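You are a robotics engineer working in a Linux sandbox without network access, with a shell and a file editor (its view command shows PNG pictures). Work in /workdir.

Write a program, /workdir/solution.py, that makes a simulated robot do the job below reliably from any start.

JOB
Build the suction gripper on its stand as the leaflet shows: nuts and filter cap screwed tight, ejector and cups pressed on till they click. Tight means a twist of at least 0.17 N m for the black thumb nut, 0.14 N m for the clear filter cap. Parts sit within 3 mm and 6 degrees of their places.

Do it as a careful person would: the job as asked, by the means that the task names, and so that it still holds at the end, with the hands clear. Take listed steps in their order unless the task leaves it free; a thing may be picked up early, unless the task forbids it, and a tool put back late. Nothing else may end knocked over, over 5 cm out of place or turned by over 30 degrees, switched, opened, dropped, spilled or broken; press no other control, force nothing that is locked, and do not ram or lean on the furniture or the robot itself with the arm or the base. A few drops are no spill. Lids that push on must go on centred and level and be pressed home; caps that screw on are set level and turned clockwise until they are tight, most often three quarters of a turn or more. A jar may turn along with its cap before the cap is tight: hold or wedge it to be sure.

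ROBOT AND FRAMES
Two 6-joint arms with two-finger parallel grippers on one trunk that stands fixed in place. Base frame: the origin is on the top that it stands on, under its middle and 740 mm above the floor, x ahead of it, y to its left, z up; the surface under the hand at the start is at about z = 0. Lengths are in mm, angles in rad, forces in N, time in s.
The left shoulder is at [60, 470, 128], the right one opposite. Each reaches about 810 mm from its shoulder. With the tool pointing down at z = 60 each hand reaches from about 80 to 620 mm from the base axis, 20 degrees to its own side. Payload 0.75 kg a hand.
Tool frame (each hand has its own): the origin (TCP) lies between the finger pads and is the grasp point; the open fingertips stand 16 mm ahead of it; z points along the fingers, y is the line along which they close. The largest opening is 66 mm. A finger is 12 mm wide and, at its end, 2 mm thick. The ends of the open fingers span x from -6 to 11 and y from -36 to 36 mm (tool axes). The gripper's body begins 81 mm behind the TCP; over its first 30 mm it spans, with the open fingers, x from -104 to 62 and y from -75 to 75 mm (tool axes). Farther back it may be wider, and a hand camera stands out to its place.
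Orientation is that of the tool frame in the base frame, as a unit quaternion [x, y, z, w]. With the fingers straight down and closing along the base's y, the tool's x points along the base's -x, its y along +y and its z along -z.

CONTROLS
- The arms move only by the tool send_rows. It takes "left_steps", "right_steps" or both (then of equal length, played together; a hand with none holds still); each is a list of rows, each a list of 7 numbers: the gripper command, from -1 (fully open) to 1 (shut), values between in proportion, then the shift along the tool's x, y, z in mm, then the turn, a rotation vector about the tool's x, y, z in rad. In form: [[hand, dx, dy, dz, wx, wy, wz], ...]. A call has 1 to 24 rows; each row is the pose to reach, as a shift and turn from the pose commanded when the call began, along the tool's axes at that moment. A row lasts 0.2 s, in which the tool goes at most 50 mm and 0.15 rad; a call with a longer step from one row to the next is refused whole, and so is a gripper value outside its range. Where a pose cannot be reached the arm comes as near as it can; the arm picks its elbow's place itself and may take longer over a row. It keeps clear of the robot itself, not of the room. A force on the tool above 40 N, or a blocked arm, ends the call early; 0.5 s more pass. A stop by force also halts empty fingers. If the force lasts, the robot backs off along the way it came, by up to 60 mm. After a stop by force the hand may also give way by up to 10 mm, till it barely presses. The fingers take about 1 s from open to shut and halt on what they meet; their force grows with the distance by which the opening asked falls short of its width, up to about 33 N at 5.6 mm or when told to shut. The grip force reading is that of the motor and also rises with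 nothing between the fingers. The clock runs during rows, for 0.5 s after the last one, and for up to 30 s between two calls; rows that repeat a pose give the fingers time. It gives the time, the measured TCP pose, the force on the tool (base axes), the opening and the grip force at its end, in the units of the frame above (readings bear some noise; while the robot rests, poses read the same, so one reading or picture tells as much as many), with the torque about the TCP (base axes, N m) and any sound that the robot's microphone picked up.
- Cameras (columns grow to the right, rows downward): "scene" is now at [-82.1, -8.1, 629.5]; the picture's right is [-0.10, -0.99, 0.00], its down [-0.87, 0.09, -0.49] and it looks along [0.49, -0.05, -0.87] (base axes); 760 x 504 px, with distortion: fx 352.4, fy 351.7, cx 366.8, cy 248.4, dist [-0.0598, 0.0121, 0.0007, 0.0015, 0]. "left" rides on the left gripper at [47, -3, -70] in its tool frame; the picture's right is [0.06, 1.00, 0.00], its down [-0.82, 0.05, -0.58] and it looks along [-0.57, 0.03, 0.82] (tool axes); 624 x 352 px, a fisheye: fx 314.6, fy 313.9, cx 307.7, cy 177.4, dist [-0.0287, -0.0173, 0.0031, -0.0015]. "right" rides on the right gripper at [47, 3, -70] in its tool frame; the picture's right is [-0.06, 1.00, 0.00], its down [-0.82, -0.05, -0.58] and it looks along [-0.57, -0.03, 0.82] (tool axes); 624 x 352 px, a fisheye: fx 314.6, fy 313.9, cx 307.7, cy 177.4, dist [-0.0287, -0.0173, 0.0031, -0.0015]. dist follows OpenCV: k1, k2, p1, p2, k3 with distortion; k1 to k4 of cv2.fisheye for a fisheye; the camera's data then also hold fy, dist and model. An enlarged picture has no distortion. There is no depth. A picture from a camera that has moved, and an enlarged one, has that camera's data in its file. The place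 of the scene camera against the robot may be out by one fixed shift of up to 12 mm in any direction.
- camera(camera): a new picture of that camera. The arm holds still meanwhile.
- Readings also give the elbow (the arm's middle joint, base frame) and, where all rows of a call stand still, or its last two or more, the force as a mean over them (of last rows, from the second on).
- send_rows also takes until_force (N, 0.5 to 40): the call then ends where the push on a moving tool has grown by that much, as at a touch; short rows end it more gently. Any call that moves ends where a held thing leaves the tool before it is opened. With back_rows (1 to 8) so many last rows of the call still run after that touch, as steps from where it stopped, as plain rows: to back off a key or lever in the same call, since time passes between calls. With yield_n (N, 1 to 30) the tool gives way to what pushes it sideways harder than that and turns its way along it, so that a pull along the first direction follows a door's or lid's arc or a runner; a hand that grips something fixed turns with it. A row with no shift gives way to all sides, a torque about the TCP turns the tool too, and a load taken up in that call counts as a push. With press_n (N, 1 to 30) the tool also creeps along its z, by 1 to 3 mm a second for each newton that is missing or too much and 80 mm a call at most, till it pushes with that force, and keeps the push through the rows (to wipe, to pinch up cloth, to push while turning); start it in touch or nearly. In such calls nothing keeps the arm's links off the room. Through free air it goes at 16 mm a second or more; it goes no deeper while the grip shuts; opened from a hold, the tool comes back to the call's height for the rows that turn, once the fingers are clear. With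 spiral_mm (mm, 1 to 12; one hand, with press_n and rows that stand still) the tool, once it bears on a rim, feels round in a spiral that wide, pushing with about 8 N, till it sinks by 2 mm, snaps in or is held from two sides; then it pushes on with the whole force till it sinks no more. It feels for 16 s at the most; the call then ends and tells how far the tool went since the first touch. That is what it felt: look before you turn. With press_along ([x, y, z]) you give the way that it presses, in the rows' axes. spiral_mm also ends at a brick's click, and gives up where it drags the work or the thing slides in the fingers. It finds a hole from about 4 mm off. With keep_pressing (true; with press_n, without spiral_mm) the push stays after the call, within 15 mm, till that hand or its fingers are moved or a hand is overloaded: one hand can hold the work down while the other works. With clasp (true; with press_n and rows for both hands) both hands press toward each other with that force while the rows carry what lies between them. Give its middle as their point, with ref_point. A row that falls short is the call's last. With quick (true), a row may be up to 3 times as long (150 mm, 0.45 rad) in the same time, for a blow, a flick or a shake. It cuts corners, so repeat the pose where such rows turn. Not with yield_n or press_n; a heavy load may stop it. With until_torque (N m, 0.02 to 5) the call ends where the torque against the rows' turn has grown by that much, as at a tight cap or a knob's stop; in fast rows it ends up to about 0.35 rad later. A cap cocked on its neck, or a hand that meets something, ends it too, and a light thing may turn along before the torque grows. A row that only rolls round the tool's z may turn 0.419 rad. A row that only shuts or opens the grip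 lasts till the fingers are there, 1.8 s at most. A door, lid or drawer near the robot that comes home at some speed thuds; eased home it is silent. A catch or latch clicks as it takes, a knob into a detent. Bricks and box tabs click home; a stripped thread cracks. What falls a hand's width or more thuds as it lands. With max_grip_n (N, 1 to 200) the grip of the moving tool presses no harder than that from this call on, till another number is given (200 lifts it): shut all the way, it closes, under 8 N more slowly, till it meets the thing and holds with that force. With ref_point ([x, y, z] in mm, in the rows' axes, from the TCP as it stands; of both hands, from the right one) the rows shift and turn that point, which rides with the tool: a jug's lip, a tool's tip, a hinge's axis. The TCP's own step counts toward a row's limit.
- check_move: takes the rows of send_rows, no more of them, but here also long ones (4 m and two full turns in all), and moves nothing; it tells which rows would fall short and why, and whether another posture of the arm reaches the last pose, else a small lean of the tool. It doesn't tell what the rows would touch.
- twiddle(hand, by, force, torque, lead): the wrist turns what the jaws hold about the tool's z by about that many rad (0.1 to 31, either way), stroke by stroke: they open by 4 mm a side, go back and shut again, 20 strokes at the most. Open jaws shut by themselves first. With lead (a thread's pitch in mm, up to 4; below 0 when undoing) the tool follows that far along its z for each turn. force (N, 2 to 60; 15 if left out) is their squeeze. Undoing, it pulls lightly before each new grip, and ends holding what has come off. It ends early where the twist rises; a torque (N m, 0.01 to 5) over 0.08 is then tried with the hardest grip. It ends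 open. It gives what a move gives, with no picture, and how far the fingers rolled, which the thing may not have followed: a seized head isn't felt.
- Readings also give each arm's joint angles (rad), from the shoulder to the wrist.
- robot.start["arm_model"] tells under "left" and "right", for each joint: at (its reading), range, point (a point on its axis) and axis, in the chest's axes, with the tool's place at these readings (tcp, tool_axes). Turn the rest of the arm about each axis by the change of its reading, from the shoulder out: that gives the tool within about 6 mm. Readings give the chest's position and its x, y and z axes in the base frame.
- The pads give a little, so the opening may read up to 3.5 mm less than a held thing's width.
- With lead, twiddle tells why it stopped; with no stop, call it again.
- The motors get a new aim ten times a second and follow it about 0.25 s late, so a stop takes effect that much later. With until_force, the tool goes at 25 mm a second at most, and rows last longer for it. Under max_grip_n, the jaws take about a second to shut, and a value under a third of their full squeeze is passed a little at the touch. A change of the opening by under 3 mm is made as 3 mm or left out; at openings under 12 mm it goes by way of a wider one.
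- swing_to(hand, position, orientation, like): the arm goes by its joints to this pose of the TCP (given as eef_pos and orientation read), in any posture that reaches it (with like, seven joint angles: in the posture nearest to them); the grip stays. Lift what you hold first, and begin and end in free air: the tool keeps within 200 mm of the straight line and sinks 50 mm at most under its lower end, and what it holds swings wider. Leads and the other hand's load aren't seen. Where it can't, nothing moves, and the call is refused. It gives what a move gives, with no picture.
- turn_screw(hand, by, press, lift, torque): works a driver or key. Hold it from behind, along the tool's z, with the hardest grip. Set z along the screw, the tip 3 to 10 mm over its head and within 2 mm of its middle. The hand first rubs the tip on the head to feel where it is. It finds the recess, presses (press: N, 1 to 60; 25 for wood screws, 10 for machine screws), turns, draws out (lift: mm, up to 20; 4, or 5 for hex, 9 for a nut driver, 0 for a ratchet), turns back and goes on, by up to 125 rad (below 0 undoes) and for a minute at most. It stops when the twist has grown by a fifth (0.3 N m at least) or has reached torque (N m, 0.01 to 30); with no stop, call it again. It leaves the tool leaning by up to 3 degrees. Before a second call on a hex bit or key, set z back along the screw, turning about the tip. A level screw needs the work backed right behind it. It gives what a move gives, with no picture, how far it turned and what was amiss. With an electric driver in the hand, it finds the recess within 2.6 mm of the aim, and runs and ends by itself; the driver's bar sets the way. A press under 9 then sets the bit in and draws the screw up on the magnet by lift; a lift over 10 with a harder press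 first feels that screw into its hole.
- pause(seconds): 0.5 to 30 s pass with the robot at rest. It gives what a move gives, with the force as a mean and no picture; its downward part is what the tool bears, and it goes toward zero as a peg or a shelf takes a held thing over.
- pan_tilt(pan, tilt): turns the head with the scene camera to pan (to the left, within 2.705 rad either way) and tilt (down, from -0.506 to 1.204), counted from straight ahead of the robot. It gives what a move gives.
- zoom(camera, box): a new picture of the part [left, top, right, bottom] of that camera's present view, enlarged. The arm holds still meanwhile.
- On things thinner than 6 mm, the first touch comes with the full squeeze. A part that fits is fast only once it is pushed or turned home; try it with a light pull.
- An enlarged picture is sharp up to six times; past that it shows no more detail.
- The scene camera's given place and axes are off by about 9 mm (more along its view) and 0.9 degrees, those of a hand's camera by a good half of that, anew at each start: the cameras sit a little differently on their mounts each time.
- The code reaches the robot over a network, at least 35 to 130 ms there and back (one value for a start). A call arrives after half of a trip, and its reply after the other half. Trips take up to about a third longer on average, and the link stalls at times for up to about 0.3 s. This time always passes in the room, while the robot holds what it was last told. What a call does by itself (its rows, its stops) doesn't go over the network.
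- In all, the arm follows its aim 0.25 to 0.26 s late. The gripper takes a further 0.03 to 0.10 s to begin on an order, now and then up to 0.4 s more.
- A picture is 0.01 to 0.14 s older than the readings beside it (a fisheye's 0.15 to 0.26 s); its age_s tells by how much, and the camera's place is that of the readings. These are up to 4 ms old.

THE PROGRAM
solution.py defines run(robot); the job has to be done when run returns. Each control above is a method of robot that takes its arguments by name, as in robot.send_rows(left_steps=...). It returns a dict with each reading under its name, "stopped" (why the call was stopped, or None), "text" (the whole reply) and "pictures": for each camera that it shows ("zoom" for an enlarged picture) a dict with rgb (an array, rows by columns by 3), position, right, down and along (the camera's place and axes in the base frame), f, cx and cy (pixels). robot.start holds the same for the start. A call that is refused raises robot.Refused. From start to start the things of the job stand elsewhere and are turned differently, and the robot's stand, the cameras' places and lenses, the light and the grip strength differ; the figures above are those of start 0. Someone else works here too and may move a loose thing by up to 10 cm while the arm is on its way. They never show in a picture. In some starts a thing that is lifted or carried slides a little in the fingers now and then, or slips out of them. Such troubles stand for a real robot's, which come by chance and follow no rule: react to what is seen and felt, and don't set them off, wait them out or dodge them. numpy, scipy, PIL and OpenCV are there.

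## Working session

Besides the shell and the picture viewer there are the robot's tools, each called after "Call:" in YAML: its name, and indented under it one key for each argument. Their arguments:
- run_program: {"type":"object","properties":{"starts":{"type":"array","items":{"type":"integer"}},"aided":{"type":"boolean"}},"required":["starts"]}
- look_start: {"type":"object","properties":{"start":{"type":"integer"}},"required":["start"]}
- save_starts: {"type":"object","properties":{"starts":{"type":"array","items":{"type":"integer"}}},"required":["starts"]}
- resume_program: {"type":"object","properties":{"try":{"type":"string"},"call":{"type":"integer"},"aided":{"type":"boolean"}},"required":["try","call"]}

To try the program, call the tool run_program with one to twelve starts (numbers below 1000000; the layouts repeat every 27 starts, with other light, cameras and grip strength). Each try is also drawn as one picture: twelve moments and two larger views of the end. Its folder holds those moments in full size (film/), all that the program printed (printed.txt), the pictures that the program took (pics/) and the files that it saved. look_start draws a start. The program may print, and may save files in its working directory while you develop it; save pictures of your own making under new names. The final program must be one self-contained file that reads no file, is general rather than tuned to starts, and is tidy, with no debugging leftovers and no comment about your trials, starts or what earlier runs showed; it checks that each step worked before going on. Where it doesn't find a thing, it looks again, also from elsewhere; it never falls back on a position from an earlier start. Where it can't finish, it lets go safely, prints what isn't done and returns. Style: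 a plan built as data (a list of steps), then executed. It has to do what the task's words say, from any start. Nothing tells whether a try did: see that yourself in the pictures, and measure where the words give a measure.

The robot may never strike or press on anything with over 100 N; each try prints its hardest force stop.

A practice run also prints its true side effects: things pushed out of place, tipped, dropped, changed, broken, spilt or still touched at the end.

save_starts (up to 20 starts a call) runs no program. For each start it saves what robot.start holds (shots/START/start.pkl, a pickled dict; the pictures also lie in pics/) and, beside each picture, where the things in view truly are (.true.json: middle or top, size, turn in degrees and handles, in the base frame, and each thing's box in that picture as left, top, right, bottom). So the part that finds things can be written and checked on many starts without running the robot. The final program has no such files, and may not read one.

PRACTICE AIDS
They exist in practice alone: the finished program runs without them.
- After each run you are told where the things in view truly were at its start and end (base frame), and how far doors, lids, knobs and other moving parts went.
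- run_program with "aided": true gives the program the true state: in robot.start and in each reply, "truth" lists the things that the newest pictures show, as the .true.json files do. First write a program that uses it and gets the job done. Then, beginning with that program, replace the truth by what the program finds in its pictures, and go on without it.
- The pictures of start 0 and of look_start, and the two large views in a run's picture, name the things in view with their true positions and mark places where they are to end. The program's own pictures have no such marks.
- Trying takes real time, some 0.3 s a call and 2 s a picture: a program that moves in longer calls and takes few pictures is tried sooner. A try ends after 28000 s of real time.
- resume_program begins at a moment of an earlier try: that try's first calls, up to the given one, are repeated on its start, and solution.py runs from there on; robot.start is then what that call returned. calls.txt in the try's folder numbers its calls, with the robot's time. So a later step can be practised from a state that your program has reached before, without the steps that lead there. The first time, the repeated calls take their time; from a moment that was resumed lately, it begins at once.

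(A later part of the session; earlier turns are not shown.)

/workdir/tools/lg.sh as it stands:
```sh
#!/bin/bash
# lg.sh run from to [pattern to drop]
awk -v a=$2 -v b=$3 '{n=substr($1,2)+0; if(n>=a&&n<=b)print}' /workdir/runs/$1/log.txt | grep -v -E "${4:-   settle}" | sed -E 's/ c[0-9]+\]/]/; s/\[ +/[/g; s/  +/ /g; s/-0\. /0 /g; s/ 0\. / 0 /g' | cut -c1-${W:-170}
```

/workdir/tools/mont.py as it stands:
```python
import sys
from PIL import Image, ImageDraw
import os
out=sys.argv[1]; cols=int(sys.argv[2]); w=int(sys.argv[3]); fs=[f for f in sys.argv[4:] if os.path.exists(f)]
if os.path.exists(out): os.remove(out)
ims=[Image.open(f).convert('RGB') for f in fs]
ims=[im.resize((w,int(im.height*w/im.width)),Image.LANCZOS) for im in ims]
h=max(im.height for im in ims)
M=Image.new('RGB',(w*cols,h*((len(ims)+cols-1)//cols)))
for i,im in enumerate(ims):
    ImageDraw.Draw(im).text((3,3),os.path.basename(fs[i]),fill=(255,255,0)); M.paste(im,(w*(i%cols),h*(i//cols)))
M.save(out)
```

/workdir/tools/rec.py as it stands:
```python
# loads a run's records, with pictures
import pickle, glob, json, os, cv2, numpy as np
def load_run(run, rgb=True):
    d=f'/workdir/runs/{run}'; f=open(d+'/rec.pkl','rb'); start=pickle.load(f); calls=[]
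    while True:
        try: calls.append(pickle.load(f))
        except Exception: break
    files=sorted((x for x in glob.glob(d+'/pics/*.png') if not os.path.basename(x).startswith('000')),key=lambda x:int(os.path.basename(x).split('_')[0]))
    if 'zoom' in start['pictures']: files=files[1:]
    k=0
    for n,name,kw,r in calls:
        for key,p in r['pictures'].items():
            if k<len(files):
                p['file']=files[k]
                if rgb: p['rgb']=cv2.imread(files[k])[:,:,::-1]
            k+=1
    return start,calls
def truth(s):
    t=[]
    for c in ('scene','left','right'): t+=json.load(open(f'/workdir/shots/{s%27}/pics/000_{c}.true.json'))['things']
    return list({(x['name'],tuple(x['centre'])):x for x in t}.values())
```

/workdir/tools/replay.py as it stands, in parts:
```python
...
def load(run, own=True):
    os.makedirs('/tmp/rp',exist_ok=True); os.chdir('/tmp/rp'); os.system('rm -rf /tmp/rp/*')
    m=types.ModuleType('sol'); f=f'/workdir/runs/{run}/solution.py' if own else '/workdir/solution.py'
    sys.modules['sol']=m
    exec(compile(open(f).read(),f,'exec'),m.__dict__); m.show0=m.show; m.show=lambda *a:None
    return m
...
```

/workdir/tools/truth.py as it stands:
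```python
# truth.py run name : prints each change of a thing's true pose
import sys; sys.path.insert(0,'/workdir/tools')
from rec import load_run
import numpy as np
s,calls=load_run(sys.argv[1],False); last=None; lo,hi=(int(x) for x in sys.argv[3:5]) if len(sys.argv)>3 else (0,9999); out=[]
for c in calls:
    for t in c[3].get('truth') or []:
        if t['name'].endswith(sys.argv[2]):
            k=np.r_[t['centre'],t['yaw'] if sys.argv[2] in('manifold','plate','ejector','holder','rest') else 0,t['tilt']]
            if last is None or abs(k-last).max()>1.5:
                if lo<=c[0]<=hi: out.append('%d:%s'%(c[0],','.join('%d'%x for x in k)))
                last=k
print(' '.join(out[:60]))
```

```bash
cd /workdir; tools/lg.sh 031_start40 45 200 "   settle|follow"
```

```text
[45 61s] survey [('manifold', 0.82, [183.0, 263.0, 23.0]), ('wide tray', 0.99, [259.0, -260.0, 9.0]), ('long tray', 0.89, [369.0, -259.0, 7.0]), ('keeper', 0.76, [373.0, 
[45 61s] STEP 1 clear the stand
[45 61s] STEP 2 set the manifold on the stand
[45 61s] plan left manifold 0.54 [183. 263. 23.] final w 56 tilts [8, 7]
[46 67s] move left cost 0.96 [187. 264. 76.] [2.2 -0.5 0.6 -0.2 -0.6 1. ]
[47 67s] localise 0.79 msk [-0.3 0 0.7 0.1 -0.1 0 ]
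[47 67s] refind manifold [0.9] [0.3 0.4 0 0 0.1 -0.1] TRUE+0.2,-0.2,+0.0/t0~0
[49 69s] refind manifold [0.93] [-0.1 0.7 0.4 0.1 0.1 0 ] TRUE+0.3,-0.9,-0.4/t0~0
[50 72s] at grip [-1.1 -0.6 -0.1 -0.2 -0.1 -0.2]
[51 73s] shut 55.50 32.60 [-1.2 -0.7 -0.3 0 -0.2 -0.2]
[52 73s] refind manifold [0.94] [0 -0.1 0.7 0.1 -0.1 0 ] TRUE+0.4,-0.6,-0.7/t0~0
[54 81s] move left cost 1.41 [294. 26. 93.] [3. 0.8 -3.4 0.6 -0.2 0 ]
[55 81s] localise 0.91 swl [-0.4 1. 1.2 0.3 0 0.1]
[55 81s] line up [3.3 2.4 42.8 0.9 -0.3 0.2] 
[57 83s] localise 0.90 swl [-0.1 0.8 1.5 0.2 0 0 ]
[57 83s] line up [0.6 0.2 24.4 0.1 0 0.1] 
[61 91s] localise 0.74 swl [1.5 2. 0.7 -0.1 0.2 -0.8]
[61 91s] line up [2.6 2.1 19.9 -0.5 -0.1 -0.8] 
[64 96s] localise 0.79 swl [0.6 0.1 1.7 0.2 0.1 -0.3]
[64 96s] line up [-0.6 -0.8 20.1 0.9 0.1 0.6] 
[67 101s] localise 0.65 swl [1.4 1.6 0.5 -0.1 0.1 -0.7]
[67 101s] line up [0.7 1.8 18. 0.1 0.1 -0.4] 
[69 105s] lower 4.50 [-0.1 0.5 -4.8 0.3 0.1 0.1] [0.9 2.6 -3.1]
[70 106s] lower 9.00 [0.2 0.5 -5.2 0.4 0 0.1] [0.3 2.1 4.8]
[72 107s] localise 0.80 swl [0.9 1.8 -0.4 0 0.4 -0.8]
[72 107s] seen manifold [0.3 1. 13.7 0.2 0.2 -0.2] 
[73 113s] circle manifold 1 -7.12 [3.6 -3.3 -1. ]
[75 115s] lower 4.50 [-0.1 0.1 -3. 0.3 0.1 0 ] [0.9 1.7 -0.8]
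[76 116s] lower 9.00 [0 -0.2 -4.3 0.2 0.2 -0.1] [-0.9 2.8 2.5]
[78 117s] localise 0.88 swl [1.1 2.7 0.8 0.2 0.5 -0.9]
[78 117s] seen manifold [1. 2.3 3.3 1.3 0.8 -0.4] 
[79 123s] circle manifold 1 -0.98 [1.2 -0.3 7.4]
[80 128s] circle manifold 3 -1.09 [2. -2.1 9.2]
[81 133s] circle manifold 5 -1.20 [3.2 -0.9 5.4]
[83 136s] localise 0.84 swl [-0.7 0.9 1. 0.6 0 0.1]
[83 136s] line up [-3.6 1.5 18.3 1.5 1.3 0.8] 
[87 143s] localise 0.79 swl [0.9 1.6 -0.2 0 0.1 -0.6]
[87 143s] line up [3. 0.1 22.8 -0.9 -0.1 -0.7] 
[89 146s] localise 0.79 swl [0.6 0.9 0.7 0.3 0.1 -0.1]
[89 146s] line up [-0.1 -0.9 19.8 0.3 -0.2 0.4] 
[90 147s] lower 4.50 [-0.8 0.1 -3.4 0 0.1 0 ] [1.5 0.7 -1.9]
[91 148s] lower 9.00 [-0.1 0.7 -8.4 0.2 -0.1 -0.2] [1.5 2.3 -1.4]
[92 149s] lower 13.50 [-0.1 0.5 -12.2 0.4 0 -0.1] [0.7 2.7 -1. ]
[93 151s] lower 18.00 [-0.1 0.8 -16.9 0.5 0.1 -0.2] [0.2 3.5 2.3]
[94 152s] lower 22.50 [-0.2 0.5 -17.6 0.4 0.1 -0.2] [-0.1 2. 8.1]
[96 153s] localise 0.86 swl [1.6 3.1 1.6 0.3 0.5 -1. ]
[96 153s] seen manifold [1.4 2.7 3.1 0.7 0.2 -0.6] 
[97 158s] circle manifold 1 -0.05 [-0.3 2.7 6.6]
[98 164s] circle manifold 3 -0.14 [0.5 2.6 5.1]
[99 169s] circle manifold 5 -0.24 [0.7 1.1 6.3]
[101 172s] localise 0.58 swl [2.4 1.8 -0.2 0.1 0.4 -0.9]
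[101 172s] line up [0.4 3.7 16.2 0.9 0.5 -0.3] 
[105 179s] localise 0.90 swl [0. 0.7 2. 0.3 0 0.1]
[105 179s] line up [-1.2 -2.2 24.3 -0.3 -0.7 1.1] 
[108 184s] localise 0.78 swl [0.8 1.7 -0.3 -0.1 0.3 -0.6]
[108 184s] line up [1.5 1.1 18.1 -0.7 0 -0.8] 
[112 191s] localise 0.62 swl [3.2 -0.2 3.3 -0.6 0 -0.8]
[112 191s] line up [1.4 -0.6 21.4 -0.1 -0.1 0 ] 
[116 200s] lower 4.50 [-0.2 -0.2 -1.4 0 0 0.1] [0.4 -0.7 3.8]
[118 201s] localise 0.80 swl [-0.4 1.5 0.5 0.4 0.1 -0.2]
[118 201s] seen manifold [-2.6 1.4 16.2 1.3 0.1 1. ] 
[119 206s] circle manifold 1 -2.68 [2.5 -2.9 4.9]
[121 209s] lower 4.50 [0 0 -0.1 0 0 0 ] [0.7 0 5.6]
[123 210s] localise 0.69 swl [2. 4.9 0.9 -0.1 0.6 -1.3]
[123 210s] seen manifold [-0.1 4.8 13.8 4.9 0.3 0 ] 
[124 215s] circle manifold 1 -0.90 [-0.2 0.7 7. ]
[125 221s] circle manifold 3 -4.81 [3. -0.7 -0.7]
[127 223s] lower 4.50 [0.2 -0.2 -1.1 0 0 0 ] [1. 3.3 1.2]
[129 224s] localise 0.82 swl [0.8 0.6 -0.6 0.2 0.4 -0.9]
[129 224s] seen manifold [0.4 0.6 4.3 2.1 -0.3 -0.5] 
[130 230s] circle manifold 1 -3.35 [2.1 -2.4 4.6]
[132 232s] lower 4.50 [0.2 -0.2 -0.5 -0.2 0.1 -0.1] [-0.8 4.1 1.8]
[134 233s] localise 0.67 swl [-0.7 -1.7 -4.5 -0.6 0.5 -0.6]
[134 233s] seen manifold [-1.1 -2.4 -3.1 -0.5 0.4 -0.3] 
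[137 237s] localise 0.92 smwl [-0.1 -0.7 -2.1 0 0 0.1]
[137 237s] refind manifold [0.92] [0.1 -1.3 -0.5 0.1 0 0.4] TRUE+0.4,+1.3,+0.6/t0~0
[137 237s] seated manifold [0.1 -1.3 -0.5 0.1 0 0.4] 
[137 237s] STEP 3 put in plunger 1
[137 237s] plan left plunger 0.40 [161. -22. 27.] final w 9.60 tilts [0, 0]
[138 244s] move left cost 1.83 [159. -20. 97.] [3.5 -1.7 5.2 -1.1 -0.8 0.1]
[139 244s] localise 0.76 ms [1.5 0.6 1.1 0.3 0.5 -0.2]
[139 244s] refind plunger [0.55] [-0.2 1.1 -0.5 0.6 0.6 0 ] TRUE+1.4,-1.1,+1.0/t0~0
[142 249s] refind plunger [0.62] [0.1 0 -0.1 -0.7 -0.2 0 ] TRUE+1.2,-1.2,+1.1/t0~0
[143 251s] at grip [-1.9 -0.7 -0.4 0.3 0.1 -0.1]
[144 252s] shut 8.50 33.10 [-2.3 -0.3 -0.8 0.5 0.2 -0.1]
[145 252s] refind plunger [0.64] [-0.4 0.4 2.5 -0.1 0.3 0 ] TRUE-0.1,-0.9,-0.9/t0~0
[148 265s] move left cost 3.87 [312. 101. 117.] [0.6 1. 3. -0.7 -0.1 0.1]
[149 265s] localise 0.94 msk [0.8 0.1 0.4 -0.2 -0.2 -0.2]
[149 265s] line up [2. 0.3 45.3 -0.9 -0.1 0 ] TRUE-1.2,-0.7,-0.6/t1~1
[152 270s] localise 0.93 msk [0.3 0.7 -0.4 0.1 -0.1 -0.2]
[152 270s] line up [0.4 -0.5 22.3 0 0 0 ] TRUE-0.6,-1.5,+0.4/t0~0
[155 275s] localise 0.92 msk [0. 0.1 -0.3 0.1 -0.1 -0.2]
[155 275s] line up [0 -0.3 16.4 -0.2 -0.1 0 ] TRUE-1.2,-0.7,+0.2/t0~0
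[156 276s] lower 4.50 [-1.1 -0.4 -4.5 0.1 -0.1 0 ] [1.5 -0.2 2.5]
[157 278s] lower 9.00 [-0.6 0.3 -5.3 0.2 0 0.1] [-0.5 4.2 7.3]
[159 278s] localise 0.84 msk [0.1 -0.3 -0.7 0 -0.3 -0.6]
[159 278s] seen plunger [-0.4 0.4 6.4 0.4 0.1 0 ] TRUE-0.9,-0.2,+0.3/t1~0
[160 284s] circle plunger 1 -4.87 [2.7 -2.2 -1.5]
[162 286s] lower 4.50 [-0.1 0.1 -1.3 0.1 0.1 0 ] [1.9 0.2 1.3]
[164 287s] localise 0.90 msk [0.3 -0.2 -0.6 0 -0.2 -0.4]
[164 287s] seen plunger [-0.3 0.4 5.4 1. 0.2 0 ] TRUE-1.0,+0.1,+0.3/t1~0
[165 292s] STOPPED send_rows stopped in row 17 (left hand): the force on the tool passed its limit at 40 N (the readings are from after the stop); the commanded pose is n
[165 292s] TEXT send_rows stops so far: 1, the hardest at 40 N / stopped in row 17 (left hand): the force on the tool passed its limit at 40 N (the readings are from afte
[165 292s] circle plunger 1 -2.47 [-2.1 1.9 0.3]
[166 292s] TEXT send_rows stops so far: 1, the hardest at 40 N
[167 294s] TEXT send_rows stops so far: 1, the hardest at 40 N
[167 294s] lower 4.50 [-0.1 -1. 0.2 -0.1 -0.2 0 ] [-0.9 1.1 1.2]
[168 295s] TEXT send_rows stops so far: 1, the hardest at 40 N
[169 295s] localise 0.87 msk [-1.2 0 -0.7 0.1 -0.2 0.2]
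[169 295s] seen plunger [0.2 0.3 4.1 -1.7 -0.1 0 ] TRUE+0.6,-0.0,+0.6/t2~1
[170 300s] TEXT send_rows stops so far: 1, the hardest at 40 N
[170 300s] circle plunger 1 -1.43 [-0.4 -0.7 -0.5]
[171 306s] TEXT send_rows stops so far: 1, the hardest at 40 N
[171 306s] circle plunger 3 -2.63 [0.3 -0.1 -1.6]
[172 306s] STOPPED send_rows stopped in row 2 (left hand): the held thing left the tool; the commanded pose is now the measured one
[172 306s] TEXT send_rows stops so far: 1, the hardest at 40 N / stopped in row 2 (left hand): the held thing left the tool; the commanded pose is now the measured one
[172 306s] TROUBLE the plunger slipped out of the fingers 
[173 308s] TEXT send_rows stops so far: 1, the hardest at 40 N
[174 310s] TEXT send_rows stops so far: 1, the hardest at 40 N
[175 314s] TEXT send_rows stops so far: 1, the hardest at 40 N
[175 314s] move left cost 1.80 [380. 430. 250.] [-0.9 2.8 1.8 -1. -0.2 0.2]
[184 314s] survey [('wide tray', 0.99, [259.0, -260.0, 9.0]), ('long tray', 0.89, [369.0, -259.0, 7.0]), ('keeper', 0.76, [373.0, 314.0, 16.0]), ('nut', 0.76, [441.0, -42
[184 314s] STEP 3 put in plunger 1
[184 314s] plan left plunger 0.72 [70. -153. 28.] final w 9.60 tilts [22, 22]
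[185 331s] TEXT send_rows stops so far: 1, the hardest at 40 N
[186 332s] TEXT send_rows stops so far: 1, the hardest at 40 N
[186 332s] move left cost 1.52 [70. -153. 98.] [0.4 1.5 -2.8 0.6 -0.8 -0.2]
[187 332s] localise 0.81 wl [0.6 -0.2 1.8 -0.3 0.2 -0.1]
[187 332s] refind plunger [0.64] [-0.1 -1.5 -0.8 0 0.5 0 ] TRUE+1.3,+1.5,+1.3/t0~0
[188 334s] TEXT send_rows stops so far: 1, the hardest at 40 N
[189 334s] refind plunger [0.69] [0.6 0.1 1.8 0.1 -0.2 0 ] TRUE+0.7,+1.4,-0.5/t0~0
[190 336s] TEXT send_rows stops so far: 1, the hardest at 40 N
[190 336s] at grip [-2.2 -0.8 0.3 0 0.6 -0.1]
[191 338s] TEXT send_rows stops so far: 1, the hardest at 40 N
[191 338s] shut 8.50 32.50 [-2.4 -0.9 -0.1 0 0.6 0 ]
[192 338s] refind plunger [0.65] [0. 0 2.6 -0.3 0.3 0 ] TRUE+0.6,+0.3,-2.8/t1~1
[193 340s] TEXT send_rows stops so far: 1, the hardest at 40 N
[194 346s] TEXT send_rows stops so far: 1, the hardest at 40 N
[195 348s] TEXT send_rows stops so far: 1, the hardest at 40 N
[195 348s] move left cost 2.34 [311. 98. 118.] [3.9 1.6 14.4 -1.4 -1. -0.1]
[196 348s] localise 0.83 msk [0.4 -0.9 -1. 0.3 0 -0.3]
[196 348s] line up [5.1 -0.2 55. -1.1 -0.1 0 ] TRUE-1.2,-0.3,+0.7/t1~1
[197 350s] TEXT send_rows stops so far: 1, the hardest at 40 N
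[198 352s] TEXT send_rows stops so far: 1, the hardest at 40 N
[199 355s] TEXT send_rows stops so far: 1, the hardest at 40 N
[200 355s] localise 0.80 msk [-0.5 0.4 -0.8 0.1 0 0.1]
[200 355s] line up [1.9 18.4 15.6 18.7 -3.2 0 ] TRUE-0.6,-2.6,+6.5/t18~18
```

```bash
cd /workdir; tools/lg.sh 031_start40 145 172 "TEXT"; python3 tools/truth.py 031_start40 plunger 140 175 | tail -5; ls runs/031_start40/dbg | awk -F_ '$1>=145 && $1<=200'; python3 tools/mont.py /tmp/a.png 3 600 runs/031_start40/dbg/01{45,55,59,64,69}_*.jpg runs/031_start40/dbg/0200_*.jpg
```

```text
[145 252s] refind plunger [0.64] [-0.4 0.4 2.5 -0.1 0.3 0 ] TRUE-0.1,-0.9,-0.9/t0~0
[148 265s] move left cost 3.87 [312. 101. 117.] [0.6 1. 3. -0.7 -0.1 0.1]
[149 265s] localise 0.94 msk [0.8 0.1 0.4 -0.2 -0.2 -0.2]
[149 265s] follow plunger 1.04 [103.9] 8.50
[149 265s] line up [2. 0.3 45.3 -0.9 -0.1 0 ] TRUE-1.2,-0.7,-0.6/t1~1
[150 268s] settle [-0.2 -1.2 1.7 -0.2 -0.3 -0.1]
[151 270s] settle [0.1 -0.4 1.2 -0.1 -0.2 -0.1]
[152 270s] localise 0.93 msk [0.3 0.7 -0.4 0.1 -0.1 -0.2]
[152 270s] follow plunger 1.00 [101.2] 8.50
[152 270s] line up [0.4 -0.5 22.3 0 0 0 ] TRUE-0.6,-1.5,+0.4/t0~0
[153 272s] settle [-0.4 0.9 0.5 0 -0.1 0.1]
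[154 275s] settle [-0.1 0.8 -0.5 0.1 0 -0.1]
[155 275s] localise 0.92 msk [0. 0.1 -0.3 0.1 -0.1 -0.2]
[155 275s] follow plunger 1.00 [101.2] 8.50
[155 275s] line up [0 -0.3 16.4 -0.2 -0.1 0 ] TRUE-1.2,-0.7,+0.2/t0~0
[156 276s] lower 4.50 [-1.1 -0.4 -4.5 0.1 -0.1 0 ] [1.5 -0.2 2.5]
[157 278s] lower 9.00 [-0.6 0.3 -5.3 0.2 0 0.1] [-0.5 4.2 7.3]
[159 278s] localise 0.84 msk [0.1 -0.3 -0.7 0 -0.3 -0.6]
[159 278s] follow plunger 1.00 [101.2] 8.50
[159 278s] seen plunger [-0.4 0.4 6.4 0.4 0.1 0 ] TRUE-0.9,-0.2,+0.3/t1~0
[160 284s] circle plunger 1 -4.87 [2.7 -2.2 -1.5]
[162 286s] lower 4.50 [-0.1 0.1 -1.3 0.1 0.1 0 ] [1.9 0.2 1.3]
[164 287s] localise 0.90 msk [0.3 -0.2 -0.6 0 -0.2 -0.4]
[164 287s] follow plunger 0.69 [98.5] [-0.2 -1.2 5.4 -0.2 0 0 ] 8.50
[164 287s] seen plunger [-0.3 0.4 5.4 1. 0.2 0 ] TRUE-1.0,+0.1,+0.3/t1~0
[165 292s] STOPPED send_rows stopped in row 17 (left hand): the force on the tool passed its limit at 40 N (the readings are from after the stop); the commanded pose is n
[165 292s] circle plunger 1 -2.47 [-2.1 1.9 0.3]
[167 294s] lower 4.50 [-0.1 -1. 0.2 -0.1 -0.2 0 ] [-0.9 1.1 1.2]
[169 295s] localise 0.87 msk [-1.2 0 -0.7 0.1 -0.2 0.2]
[169 295s] follow plunger 0.57 [95.7] [-0.8 -3.1 1.5 -3.9 1. 0 ] 8.50
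[169 295s] seen plunger [0.2 0.3 4.1 -1.7 -0.1 0 ] TRUE+0.6,-0.0,+0.6/t2~1
[170 300s] circle plunger 1 -1.43 [-0.4 -0.7 -0.5]
[171 306s] circle plunger 3 -2.63 [0.3 -0.1 -1.6]
[172 306s] STOPPED send_rows stopped in row 2 (left hand): the held thing left the tool; the commanded pose is now the measured one
[172 306s] TROUBLE the plunger slipped out of the fingers 
140:116,-257,28,0,0 140:182,-317,28,0,0 140:162,-22,28,0,0 140:71,-153,28,0,0 141:116,-257,28,0,0 141:182,-317,28,0,0 141:162,-22,28,0,0 141:71,-153,28,0,0 142:116,-257,28,0,0 142:182,-317,28,0,0 142:162,-22,28,0,0 142:71,-153,28,0,0 143:116,-257,28,0,0 143:182,-317,28,0,0 143:162,-22,28,0,0 143:71,-153,28,0,0 144:116,-257,28,0,0 144:182,-317,28,0,0 144:161,-23,28,0,0 144:71,-153,28,0,0 145:116,-257,28,0,0 145:182,-317,28,0,0 145:160,-23,28,0,0 145:71,-153,28,0,0 146:116,-257,28,0,0 146:182,-317,28,0,0 146:160,-22,83,0,0 146:71,-153,28,0,0 147:116,-257,28,0,0 147:182,-317,28,0,0 147:253,46,113,0,1 147:71,-153,28,0,0 148:116,-257,28,0,0 148:182,-317,28,0,0 148:312,97,108,0,1 148:71,-153,28,0,0 149:116,-257,28,0,0 149:182,-317,28,0,0 149:312,97,108,0,1 149:71,-153,28,0,0 150:116,-257,28,0,0 150:182,-317,28,0,0 150:310,95,86,0,0 150:71,-153,28,0,0 151:116,-257,28,0,0 151:182,-317,28,0,0 151:311,95,86,0,0 151:71,-153,28,0,0 152:116,-257,28,0,0 152:182,-317,28,0,0 152:311,95,86,0,0 152:71,-153,28,0,0 153:116,-257,28,0,0 153:182,-317,28,0,0 153:310,96,81,0,0 153:71,-153,28,0,0 154:116,-257,28,0,0 154:182,-317,28,0,0 154:310,96,80,0,0 154:71,-153,28,0,0
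0145_plunger.jpg
0149_held.jpg
0152_held.jpg
0155_held.jpg
0159_held.jpg
0164_held.jpg
0169_held.jpg
0184_survey.jpg
0187_plunger.jpg
0189_plunger.jpg
0192_plunger.jpg
0196_held.jpg
0200_held.jpg
```

View /tmp/a.png

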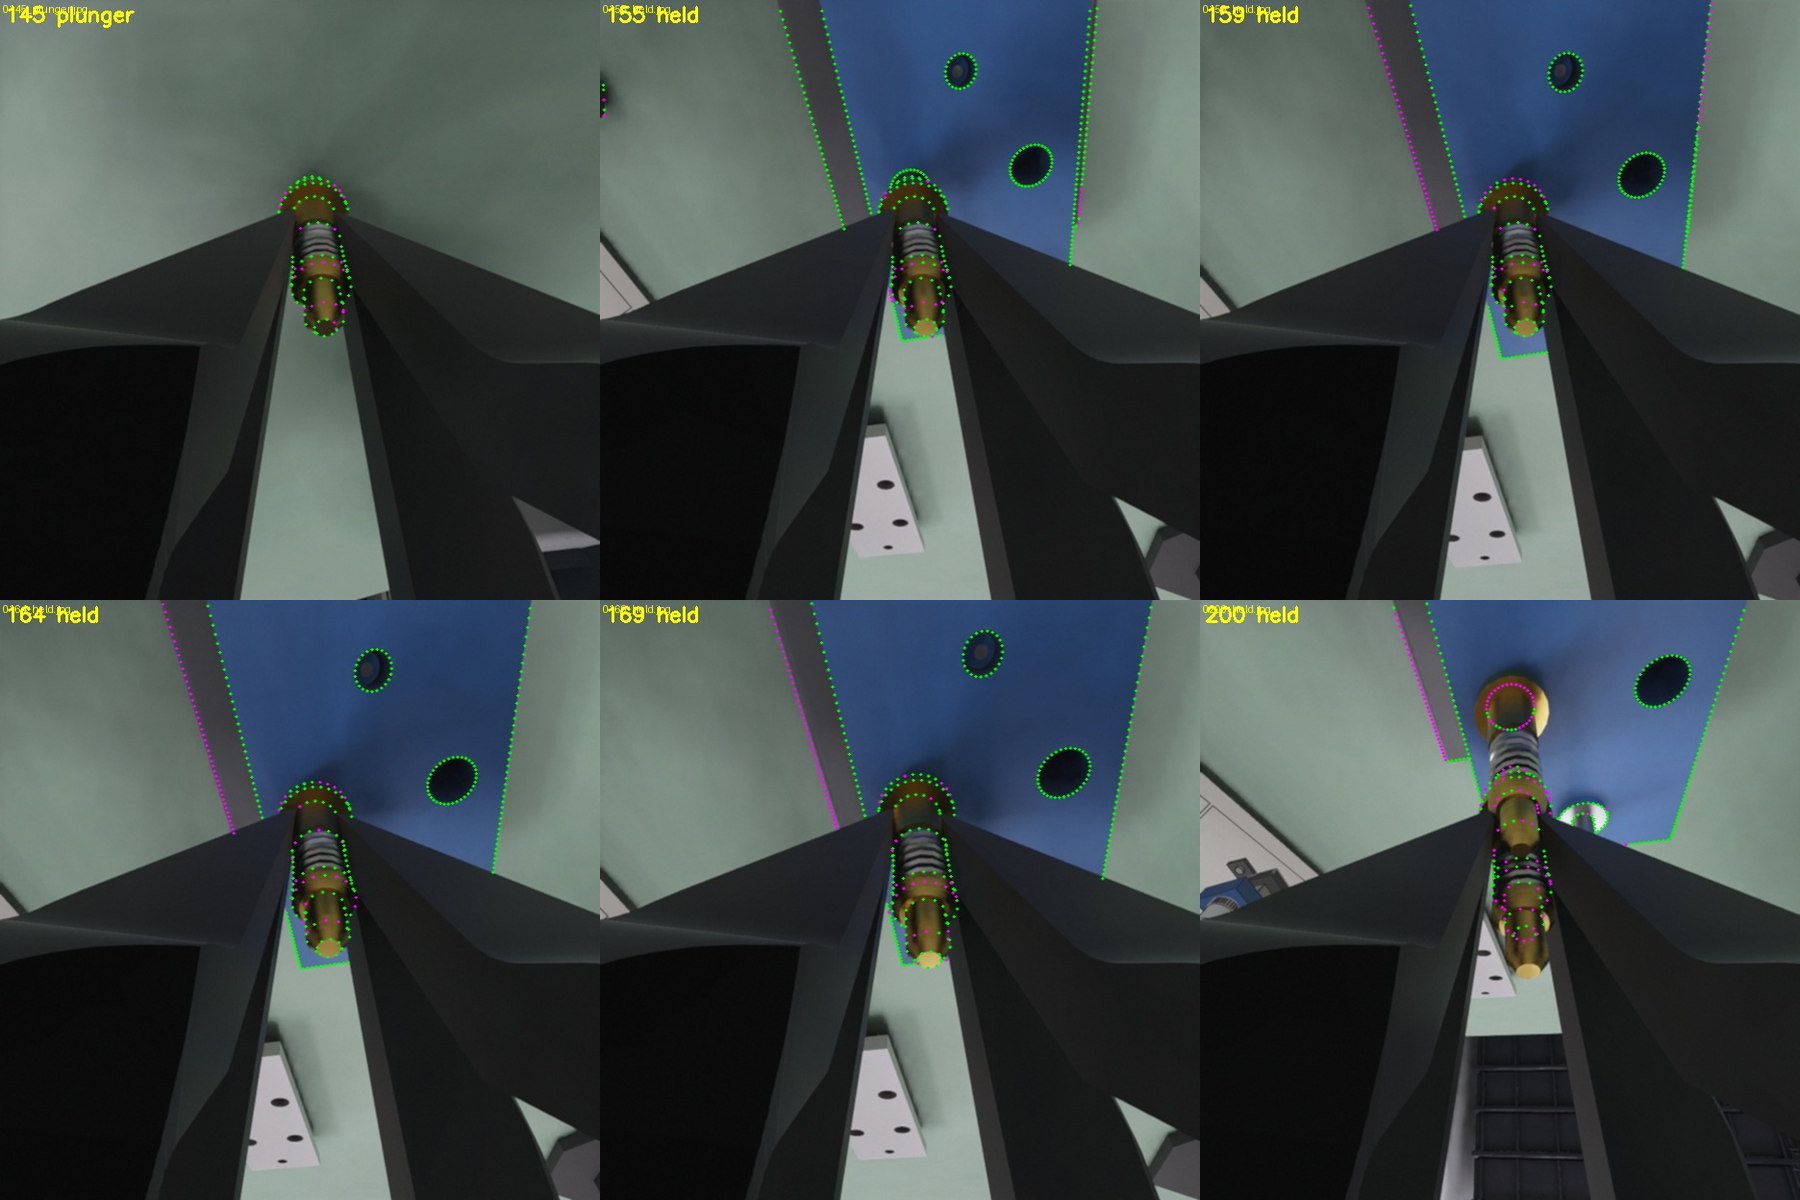

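```bash
cd /workdir; tools/lg.sh 031_start35 606 618 "TEXT"; cat > /tmp/rr.py <<'E'
import pickle,sys,numpy as np
run,lo,hi=sys.argv[1],int(sys.argv[2]),int(sys.argv[3]); side=sys.argv[4]
f=open(f'/workdir/runs/{run}/rec.pkl','rb'); pickle.load(f)
while True:
    try: n,name,kw,d=pickle.load(f)
    except EOFError: break
    if lo<=n<=hi and name!='zoom':
        st=kw.get(side+'_steps'); 
        print(n,name,len(st) if st else '',np.round(st[-1],2).tolist() if st else '',{k:v for k,v in kw.items() if 'steps' not in k},d['time'],d[side+'_eef_pos'],'w',d[side+'_grip_width'],'gf',d[side+'_grip_force'],'F',d[side+'_wrist_force'],d['stopped'] and d['stopped'][:60],d.get('heard',''))
E
cp /tmp/rr.py tools/rr.py; python3 tools/rr.py 031_start35 596 620 right; grep -n -B12 -A3 "close on the cap" runs/031_start38/log.txt | grep -v TEXT | cut -c1-200
```

```text
[606 1078s] localise 0.98 mswl [-0.8 0.4 -0.2 0.1 0 0.1]
[606 1078s] refind cap [0.77] [0. 0.2 -1.2 -0.2 -0.1 0 ] TRUE+0.8,-1.0,-0.8/t0~0
[606 1078s] height 2.78 TRUE+0.1,-0.2,-0.8/t0~0
[608 1082s] localise 0.82 mswlk [-0.7 0.2 0.2 0.1 -0.1 -0.6]
[608 1082s] off [0.1 -3.3 -3.7 -0.6 0.1 -0.4]
[609 1085s] settle [-2.7 1.9 5.4 0.7 -0.5 0.4]
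[610 1087s] settle [0.3 0.4 1.7 0.3 0.1 0.5]
[611 1087s] localise 0.86 mswlk [-0.7 0.3 0.3 0 0 0.1]
[612 1090s] settle [0.8 -0.6 0.1 0 -0.1 0.1]
[613 1092s] settle [-3.9 3.1 10. 1. -0.5 0.3]
[614 1095s] settle [-2.1 3.5 9.6 0.8 -0.2 0.1]
[615 1095s] localise 0.85 mswlk [-0.7 0.4 0.1 -0.1 0 0.1]
[618 1101s] TROUBLE the fingers didn't close on the cap as they should 
596 send_rows 6 [-0.23, -0.07, 0.55, 13.03, 0.0, 0.0, -0.0] {} 1057.3 [295.6, -75.5, 83.7] w 40.5 gf 0.0 F [-0.5, 1.1, 0.4] None 
597 send_rows 2 [1.0, 0.0, 0.0, 0.0, 0.0, 0.0, 0.0] {'max_grip_n': 200} 1058.6 [295.7, -75.5, 83.4] w 30.9 gf 33.1 F [-0.4, 0.6, 5.0] None 
598 send_rows 17 [1.0, 0.0, 0.0, 0.0, 0.0, 0.0, 5.0] {'until_torque': 0.1} 1064.6 [295.5, -75.6, 82.4] w 30.9 gf 33.1 F [0.8, 1.5, 3.9] None 
599 send_rows 2 [-0.23, 0.0, 0.0, 0.0, 0.0, 0.0, 0.0] {} 1065.9 [294.5, -76.0, 82.0] w 40.7 gf 0.0 F [-0.7, 0.6, 1.1] None 
601 send_rows 13 [-0.23, 0.0, 0.0, 0.0, 0.0, 0.0, -5.0] {} 1069.6 [294.7, -78.1, 80.2] w 40.7 gf 0.1 F [-0.9, -2.2, 0.6] None 
603 send_rows 2 [1.0, 0.0, 0.0, 0.0, 0.0, 0.0, 0.0] {'max_grip_n': 200} 1071.3 [294.0, -76.4, 80.1] w 30.0 gf 33.0 F [-0.8, 0.6, 0.8] None 
604 send_rows 17 [1.0, 0.0, 0.0, 0.0, 0.0, 0.0, 5.0] {'until_torque': 0.1} 1077.0 [296.4, -77.3, 79.1] w 30.0 gf 33.0 F [-0.7, -0.5, 1.7] None 
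605 send_rows 2 [-0.23, 0.0, 0.0, 0.0, 0.0, 0.0, 0.0] {} 1078.2 [296.3, -77.4, 79.0] w 40.9 gf 0.1 F [0.2, 1.2, 0.7] None 
607 send_rows 13 [-0.23, 0.0, 0.0, 0.0, 0.0, 0.0, -5.0] {} 1081.9 [295.9, -78.8, 77.7] w 40.9 gf 0.0 F [-0.7, 0.4, 0.3] None 
609 send_rows 10 [-0.23, 0.22, -3.41, -25.81, 0.01, 0.01, -0.01] {} 1084.9 [293.2, -72.7, 108.7] w 40.9 gf 0.0 F [-0.1, 0.5, 1.7] None 
610 send_rows 8 [-0.23, 1.3, 2.0, 3.75, -0.01, -0.01, 0.01] {} 1087.3 [296.1, -74.1, 105.0] w 40.9 gf 0.1 F [0.4, 0.1, 0.9] None 
612 send_rows 8 [-0.23, -0.35, 1.35, 11.76, -0.01, 0.0, 0.02] {} 1089.9 [296.7, -75.3, 93.3] w 40.9 gf 0.1 F [0.2, 0.4, 1.0] None 
613 send_rows 9 [-0.23, -0.34, -0.6, 0.11, 0.0, -0.0, 0.0] {} 1092.4 [292.1, -71.5, 103.1] w 40.9 gf 0.2 F [-4.8, -1.3, 13.3] None 
614 send_rows 8 [-0.23, 1.3, 2.29, 4.92, -0.01, -0.01, 0.0] {} 1094.7 [293.9, -71.1, 102.8] w 40.9 gf 0.2 F [-3.4, -1.1, 17.7] None 
616 send_rows 8 [-0.23, 0.27, 5.55, 21.36, -0.01, -0.01, 0.0] {} 1097.3 [298.6, -68.9, 102.5] w 41.2 gf 0.1 F [-4.8, -1.1, 38.6] None 
617 send_rows 2 [1.0, 0.0, 0.0, 0.0, 0.0, 0.0, 0.0] {'max_grip_n': 200} 1098.9 [311.7, -75.8, 102.6] w 0.0 gf 18.4 F [-0.2, -4.3, 34.1] None 
618 send_rows 2 [-0.23, 0.0, 0.0, 0.0, 0.0, 0.0, 0.0] {} 1100.6 [302.5, -65.9, 103.3] w 39.1 gf 0.0 F [-1.5, 4.4, 32.4] None 
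619 send_rows 8 [-0.23, 3.4, -4.42, -67.25, 0.02, 0.03, -0.0] {} 1102.8 [300.4, -77.9, 121.8] w 39.9 gf 0.0 F [-0.2, -0.9, -1.0] None 
620 send_rows 24 [-0.23, -22.79, 301.92, -104.77, -0.03, 0.0, 3.14] {} 1108.4 [389.1, -366.4, 226.7] w 39.9 gf 0.0 F [0.0, 0.9, -0.3] None 
718-[620 1146s c61]   off [-1.   0.8 40.6 -0.3 -0.3  0.1]
719-[621 1148s c61]    settle [ 0.9 -1.3  1.1  0.  -0.   0.1]
720-[622 1151s c61]    settle [ 0.2  0.2  1.9  0.2  0.1 -0.3]
721-[623 1151s c62]   localise 0.84 mswlk [ 0.4  0.1  0.7  0.1  0.  -0. ]
722-[624 1153s c62]    settle [-2.8  4.7  9.5  1.2 -0.3  0.7]
723-[625 1156s c62]    settle [ 4.1 -3.8 -8.2 -0.7 -0.1 -0.3]
724-[626 1158s c62]    settle [-4.7  3.1  9.5  0.7  0.   0.1]
725-[627 1158s c62]   localise 0.83 mswlk [ 0.4 -0.1 -0.2  0.   0.1  0.1]
726-[628 1161s c62] STOPPED send_rows stopped in row 8 (right hand): the force on the tool passed its limit at 43 N (the readings are from after the stop); the commanded pose is now the measured one
730:[630 1164s c62] TROUBLE the fingers didn't close on the cap as they should 
--
805-[677 1234s c67]   localise 0.84 mswlk [ 0.2 -0.3  0.2 -0.   0.1 -0.1]
807-[678 1237s c67]    settle [ 2.3 -2.4 -0.4  0.1 -0.   0.2]
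809-[679 1239s c67]    settle [-2.5  2.7  8.7  0.6 -0.   0.1]
811-[680 1241s c67]    settle [-2.9  3.   8.9  0.9 -0.3  0.5]
812-[681 1241s c67]   localise 0.84 mswlk [-0.  -0.4  0.1 -0.   0.1 -0.1]
814-[683 1245s c67] STOPPED send_rows stopped in row 1 (right hand): the force on the tool passed its limit at 49 N (the readings are from after the stop); the commanded pose is now the measured one
817:[684 1246s c67] TROUBLE the fingers didn't close on the cap as they should 
```

```bash
cd /workdir; for r in runs/031_start*; do echo "== $r $(grep -c STEP $r/log.txt) $(tail -1 $r/log.txt | cut -c1-20)"; grep -h -E "TROUBLE|STOPPED" $r/log.txt | grep -v "torque" | sed -E 's/ c[0-9]+\]/]/; s/send_rows stopped in row [0-9]+//; s/\(the readings.*//; s/; the comm.*//' | cut -c1-110 | head -14; done
```

```text
== runs/031_start27 21 [853 1568s c89]   mo
== runs/031_start29 21 [717 1220s c83]   mo
== runs/031_start30 27 [953 1547s c95]   mo
[601 1002s] TROUBLE the fingers didn't close on the ejector as they should 
[624 1030s] TROUBLE the fingers didn't close on the ejector as they should 
[644 1057s] TROUBLE the fingers didn't close on the ejector as they should 
[664 1082s] TROUBLE the fingers didn't close on the ejector as they should 
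[682 1102s] TROUBLE the fingers didn't close on the ejector as they should 
[707 1133s] TROUBLE the fingers didn't close on the ejector as they should 
== runs/031_start31 21 [786 1336s c84]   mo
[736 1246s] STOPPED  (left hand): the force on the tool passed its limit at 46 N 
== runs/031_start33 21 [877 1473s c85]   mo
== runs/031_start34 19 [1482 2236s c126] su
[611 1027s] TROUBLE the filter doesn't go into its seat 
[775 1272s] TROUBLE the filter doesn't go into its seat 
[921 1479s] TROUBLE the filter doesn't go into its seat 
[1055 1662s] TROUBLE the filter doesn't go into its seat 
[1195 1856s] TROUBLE the filter doesn't go into its seat 
[1334 2043s] TROUBLE the filter doesn't go into its seat 
[1336 2048s] STOPPED  (right hand): the held thing left the tool
[1336 2048s] TROUBLE the filter slipped out of the fingers 
[1460 2215s] TROUBLE the filter doesn't go into its seat 
== runs/031_start35 29 [1861 3024s c208] su
[618 1101s] TROUBLE the fingers didn't close on the cap as they should 
[757 1340s] STOPPED  (right hand): the held thing left the tool
[757 1340s] TROUBLE the cap slipped out of the fingers 
[904 1582s] TROUBLE the cap doesn't go into its seat 
[930 1618s] TROUBLE the cap isn't where it was 
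[949 1646s] STOPPED  (right hand): the force on the tool passed its limit at 43 N 
[951 1649s] TROUBLE the cap isn't where it was 
[1042 1783s] TROUBLE the ejector isn't where it was 
[1170 2005s] TROUBLE the ejector doesn't go into its seat 
[1280 2159s] TROUBLE the ejector doesn't go into its seat 
[1417 2364s] TROUBLE the ejector doesn't go into its seat 
[1536 2542s] TROUBLE the ejector doesn't go into its seat 
[1659 2723s] TROUBLE the ejector doesn't go into its seat 
[1802 2940s] TROUBLE the ejector doesn't go into its seat 
== runs/031_start36 21 [856 1492s c85]   mo
== runs/031_start37 21 [829 1401s c91]   mo
== runs/031_start38 24 [1025 1885s c102]   
[628 1161s] STOPPED  (right hand): the force on the tool passed its limit at 43 N 
[630 1164s] TROUBLE the fingers didn't close on the cap as they should 
[683 1245s] STOPPED  (right hand): the force on the tool passed its limit at 49 N 
[684 1246s] TROUBLE the fingers didn't close on the cap as they should 
== runs/031_start39 21 [915 1640s c98]   mo
== runs/031_start40 12 [1112 2013s c183] su
[33 48s] TROUBLE the nut isn't where it was 
[165 292s] STOPPED  (left hand): the force on the tool passed its limit at 40 N 
[172 306s] STOPPED  (left hand): the held thing left the tool
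[172 306s] TROUBLE the plunger slipped out of the fingers 
[205 365s] STOPPED  (left hand): the force on the tool passed its limit at 40 N 
[210 374s] STOPPED  (left hand): the force on the tool passed its limit at 46 N 
[215 383s] STOPPED  (left hand): the force on the tool passed its limit at 41 N 
[242 429s] STOPPED  (left hand): the force on the tool passed its limit at 46 N 
[247 438s] STOPPED  (left hand): the force on the tool passed its limit at 46 N 
[267 474s] STOPPED  (left hand): the force on the tool passed its limit at 40 N 
[282 507s] STOPPED  (left hand): the force on the tool passed its limit at 41 N 
[287 515s] STOPPED  (left hand): the force on the tool passed its limit at 46 N 
[292 524s] STOPPED  (left hand): the force on the tool passed its limit at 45 N 
[320 580s] STOPPED  (left hand): the force on the tool passed its limit at 47 N 
```

```bash
cd /workdir; tools/lg.sh 031_start30 592 730 "TEXT|settle|move|survey" | head -60; python3 tools/mont.py /tmp/a.png 3 600 $(ls runs/031_start30/dbg/0{59,60,61,62}*_ejector.jpg | head -6)
```

```text
[593 989s] localise 0.83 mswlk [0.3 -1.2 -0.9 -0.1 0.2 0.3]
[593 989s] refind cap [0.62] [-0.1 -0.1 -1.1 -0.1 -0.2 0 ] TRUE+1.1,+0.1,-0.4/t0~0
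[593 989s] height 0.43 TRUE+0.2,+0.1,-0.4/t0~0
[594 992s] STEP 15 press in the ejector
[594 992s] plan right ejector 5.10 [84. -301. 9.] final w 40 tilts [37, 53]
[596 996s] localise 0.94 swl [0.6 -2.1 -1.8 -0.6 0.1 0.2]
[596 996s] refind ejector [0.7] [-0.3 0.9 1.2 -0.2 -0.2 0.1] TRUE+1.6,-1.6,-1.2/t90~89
[598 998s] refind ejector [0.76] [0.4 -0.2 -0.4 -0.3 -1.7 -0.2] TRUE+1.2,-1.4,-0.7/t90~88
[599 999s] at grip [-0.4 0.6 22.9 0.4 1.8 0.2]
[600 1000s] shut 0.00 25.30 [-0.6 0.6 22.3 0.6 1.6 0.5]
[601 1002s] TROUBLE the fingers didn't close on the ejector as they should 
[612 1009s] STEP 15 press in the ejector
[612 1009s] plan right ejector 5.00 [84. -301. 10.] final w 40 tilts [36, 53]
[615 1017s] localise 0.00 [0. 0 0. 0 0. 0.]
[615 1017s] refind ejector [0.58] [-2.1 3. -0.3 -0.1 0.3 0 ] TRUE+3.3,-4.4,-0.4/t90~88
[619 1024s] refind ejector [0.66] [0.8 -0.1 2. 1.3 1.4 -0.5] TRUE+2.5,-4.3,-2.5/t90~89
[621 1026s] refind ejector [0.67] [0. -0.5 -0.2 0.1 0.1 0 ] TRUE+2.5,-3.8,-2.3/t90~90
[622 1027s] at grip [0.7 1. 19.9 0.1 -0.3 0.1]
[623 1029s] shut 0.00 26.20 [0.3 0.6 19.5 0 -0.1 -0.1]
[624 1030s] TROUBLE the fingers didn't close on the ejector as they should 
[636 1040s] STEP 15 press in the ejector
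[636 1040s] plan right ejector 7.07 [84. -301. 9.] final w 40 tilts [37, 53]
[639 1050s] localise 0.00 [0. 0 0 0 0. -0.]
[639 1050s] refind ejector [0.68] [-1.6 3.4 2.6 0.5 0.1 -0.5] TRUE+2.9,-4.1,-2.6/t90~90
[641 1052s] refind ejector [0.66] [0.8 0 -0.2 0.3 -0.1 -0.2] TRUE+2.1,-4.1,-2.4/t90~90
[642 1053s] at grip [-0.4 -0.3 20. -0.1 0 0.1]
[643 1055s] shut 0.00 25.50 [-1.2 -0.1 18.8 0 0.2 0.2]
[644 1057s] TROUBLE the fingers didn't close on the ejector as they should 
[656 1067s] STEP 15 press in the ejector
[656 1067s] plan right ejector 7.07 [84. -301. 9.] final w 40 tilts [37, 53]
[658 1073s] localise 0.94 swl [0.3 -2. -1.7 -0.6 0.1 0.2]
[658 1073s] refind ejector [0.69] [-0.1 0.9 1.1 -0.2 0 0.1] TRUE+1.5,-1.6,-1.1/t90~89
[661 1078s] refind ejector [0.74] [-0.4 -0.7 -1.4 -0.7 -1. -0.2] TRUE+1.9,-0.9,+0.3/t90~88
[662 1079s] at grip [-0.8 0.3 23.1 0.7 0.9 0.3]
[663 1080s] shut 0.00 17.50 [-0.8 0.1 22.9 0.7 0.9 0.3]
[664 1082s] TROUBLE the fingers didn't close on the ejector as they should 
[675 1089s] STEP 15 press in the ejector
[675 1089s] plan right ejector 9.01 [83. -301. 9.] final w 40 tilts [36, 53]
[677 1095s] localise 0.95 swl [0.5 -2.1 -1.5 -0.7 0.2 0.2]
[677 1095s] refind ejector [0.69] [0.3 0.5 1.2 -0.1 -0.2 0.3] TRUE+1.5,-1.4,-0.9/t90~88
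[679 1097s] refind ejector [0.74] [0.4 -0.3 -0.3 0.1 -0.8 -0.2] TRUE+1.2,-1.1,-0.7/t90~87
[680 1098s] at grip [-0.3 -0.3 20.7 -0.2 0.8 0.1]
[681 1100s] shut 0.00 25.90 [-0.5 -0.4 20.7 0.1 0.8 0.4]
[682 1102s] TROUBLE the fingers didn't close on the ejector as they should 
[693 1109s] STEP 15 press in the ejector
[693 1109s] plan right ejector 8.97 [84. -301. 10.] final w 40 tilts [35, 53]
[696 1117s] localise 0.00 [0. 0 0. 0 0 0.]
[696 1117s] refind ejector [0.58] [-1.7 3. -0.3 -0.1 0 0.3] TRUE+2.9,-4.2,-0.3/t90~87
[698 1120s] refind ejector [0.66] [0.6 -0.3 2.4 1.2 1.8 -0.8] TRUE+2.3,-3.8,-2.7/t90~89
[702 1126s] refind ejector [0.66] [0.7 0.4 -0.4 0.2 0 -0.2] TRUE+1.6,-4.2,-2.3/t90~89
[704 1129s] refind ejector [0.66] [-0.8 -0.6 -0.2 0.3 0.2 0.2] TRUE+2.4,-3.6,-2.1/t90~90
[705 1130s] at grip [1. 0.4 19.6 -0.3 0.1 0 ]
[706 1132s] shut 0.00 23.00 [0.2 0.4 18.8 -0.2 0.3 -0.2]
[707 1133s] TROUBLE the fingers didn't close on the ejector as they should 
[719 1143s] STEP 15 press in the ejector
[719 1143s] plan right ejector 9.46 [84. -301. 9.] [48. -160. 9.] w 40 tilts [23, 23]
[722 1152s] localise 0.28 sw [0.5 -0.3 -0.5 0 0.2 -0.1]
[722 1152s] refind ejector [0.64] [-9.4 3.2 2.2 -0.3 -0.5 -0.4] TRUE+10.7,-3.9,-2.2/t90~89
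[722 1152s] plan right ejector 9.33 [74. -298. 11.] [48. -160. 9.] w 40 tilts [23, 23]
[724 1156s] localise 0.30 sw [0.1 -0.2 -0.8 0.1 0.1 -0.1]ls: cannot access 'runs/031_start30/dbg/060*_ejector.jpg': No such file or directory
```

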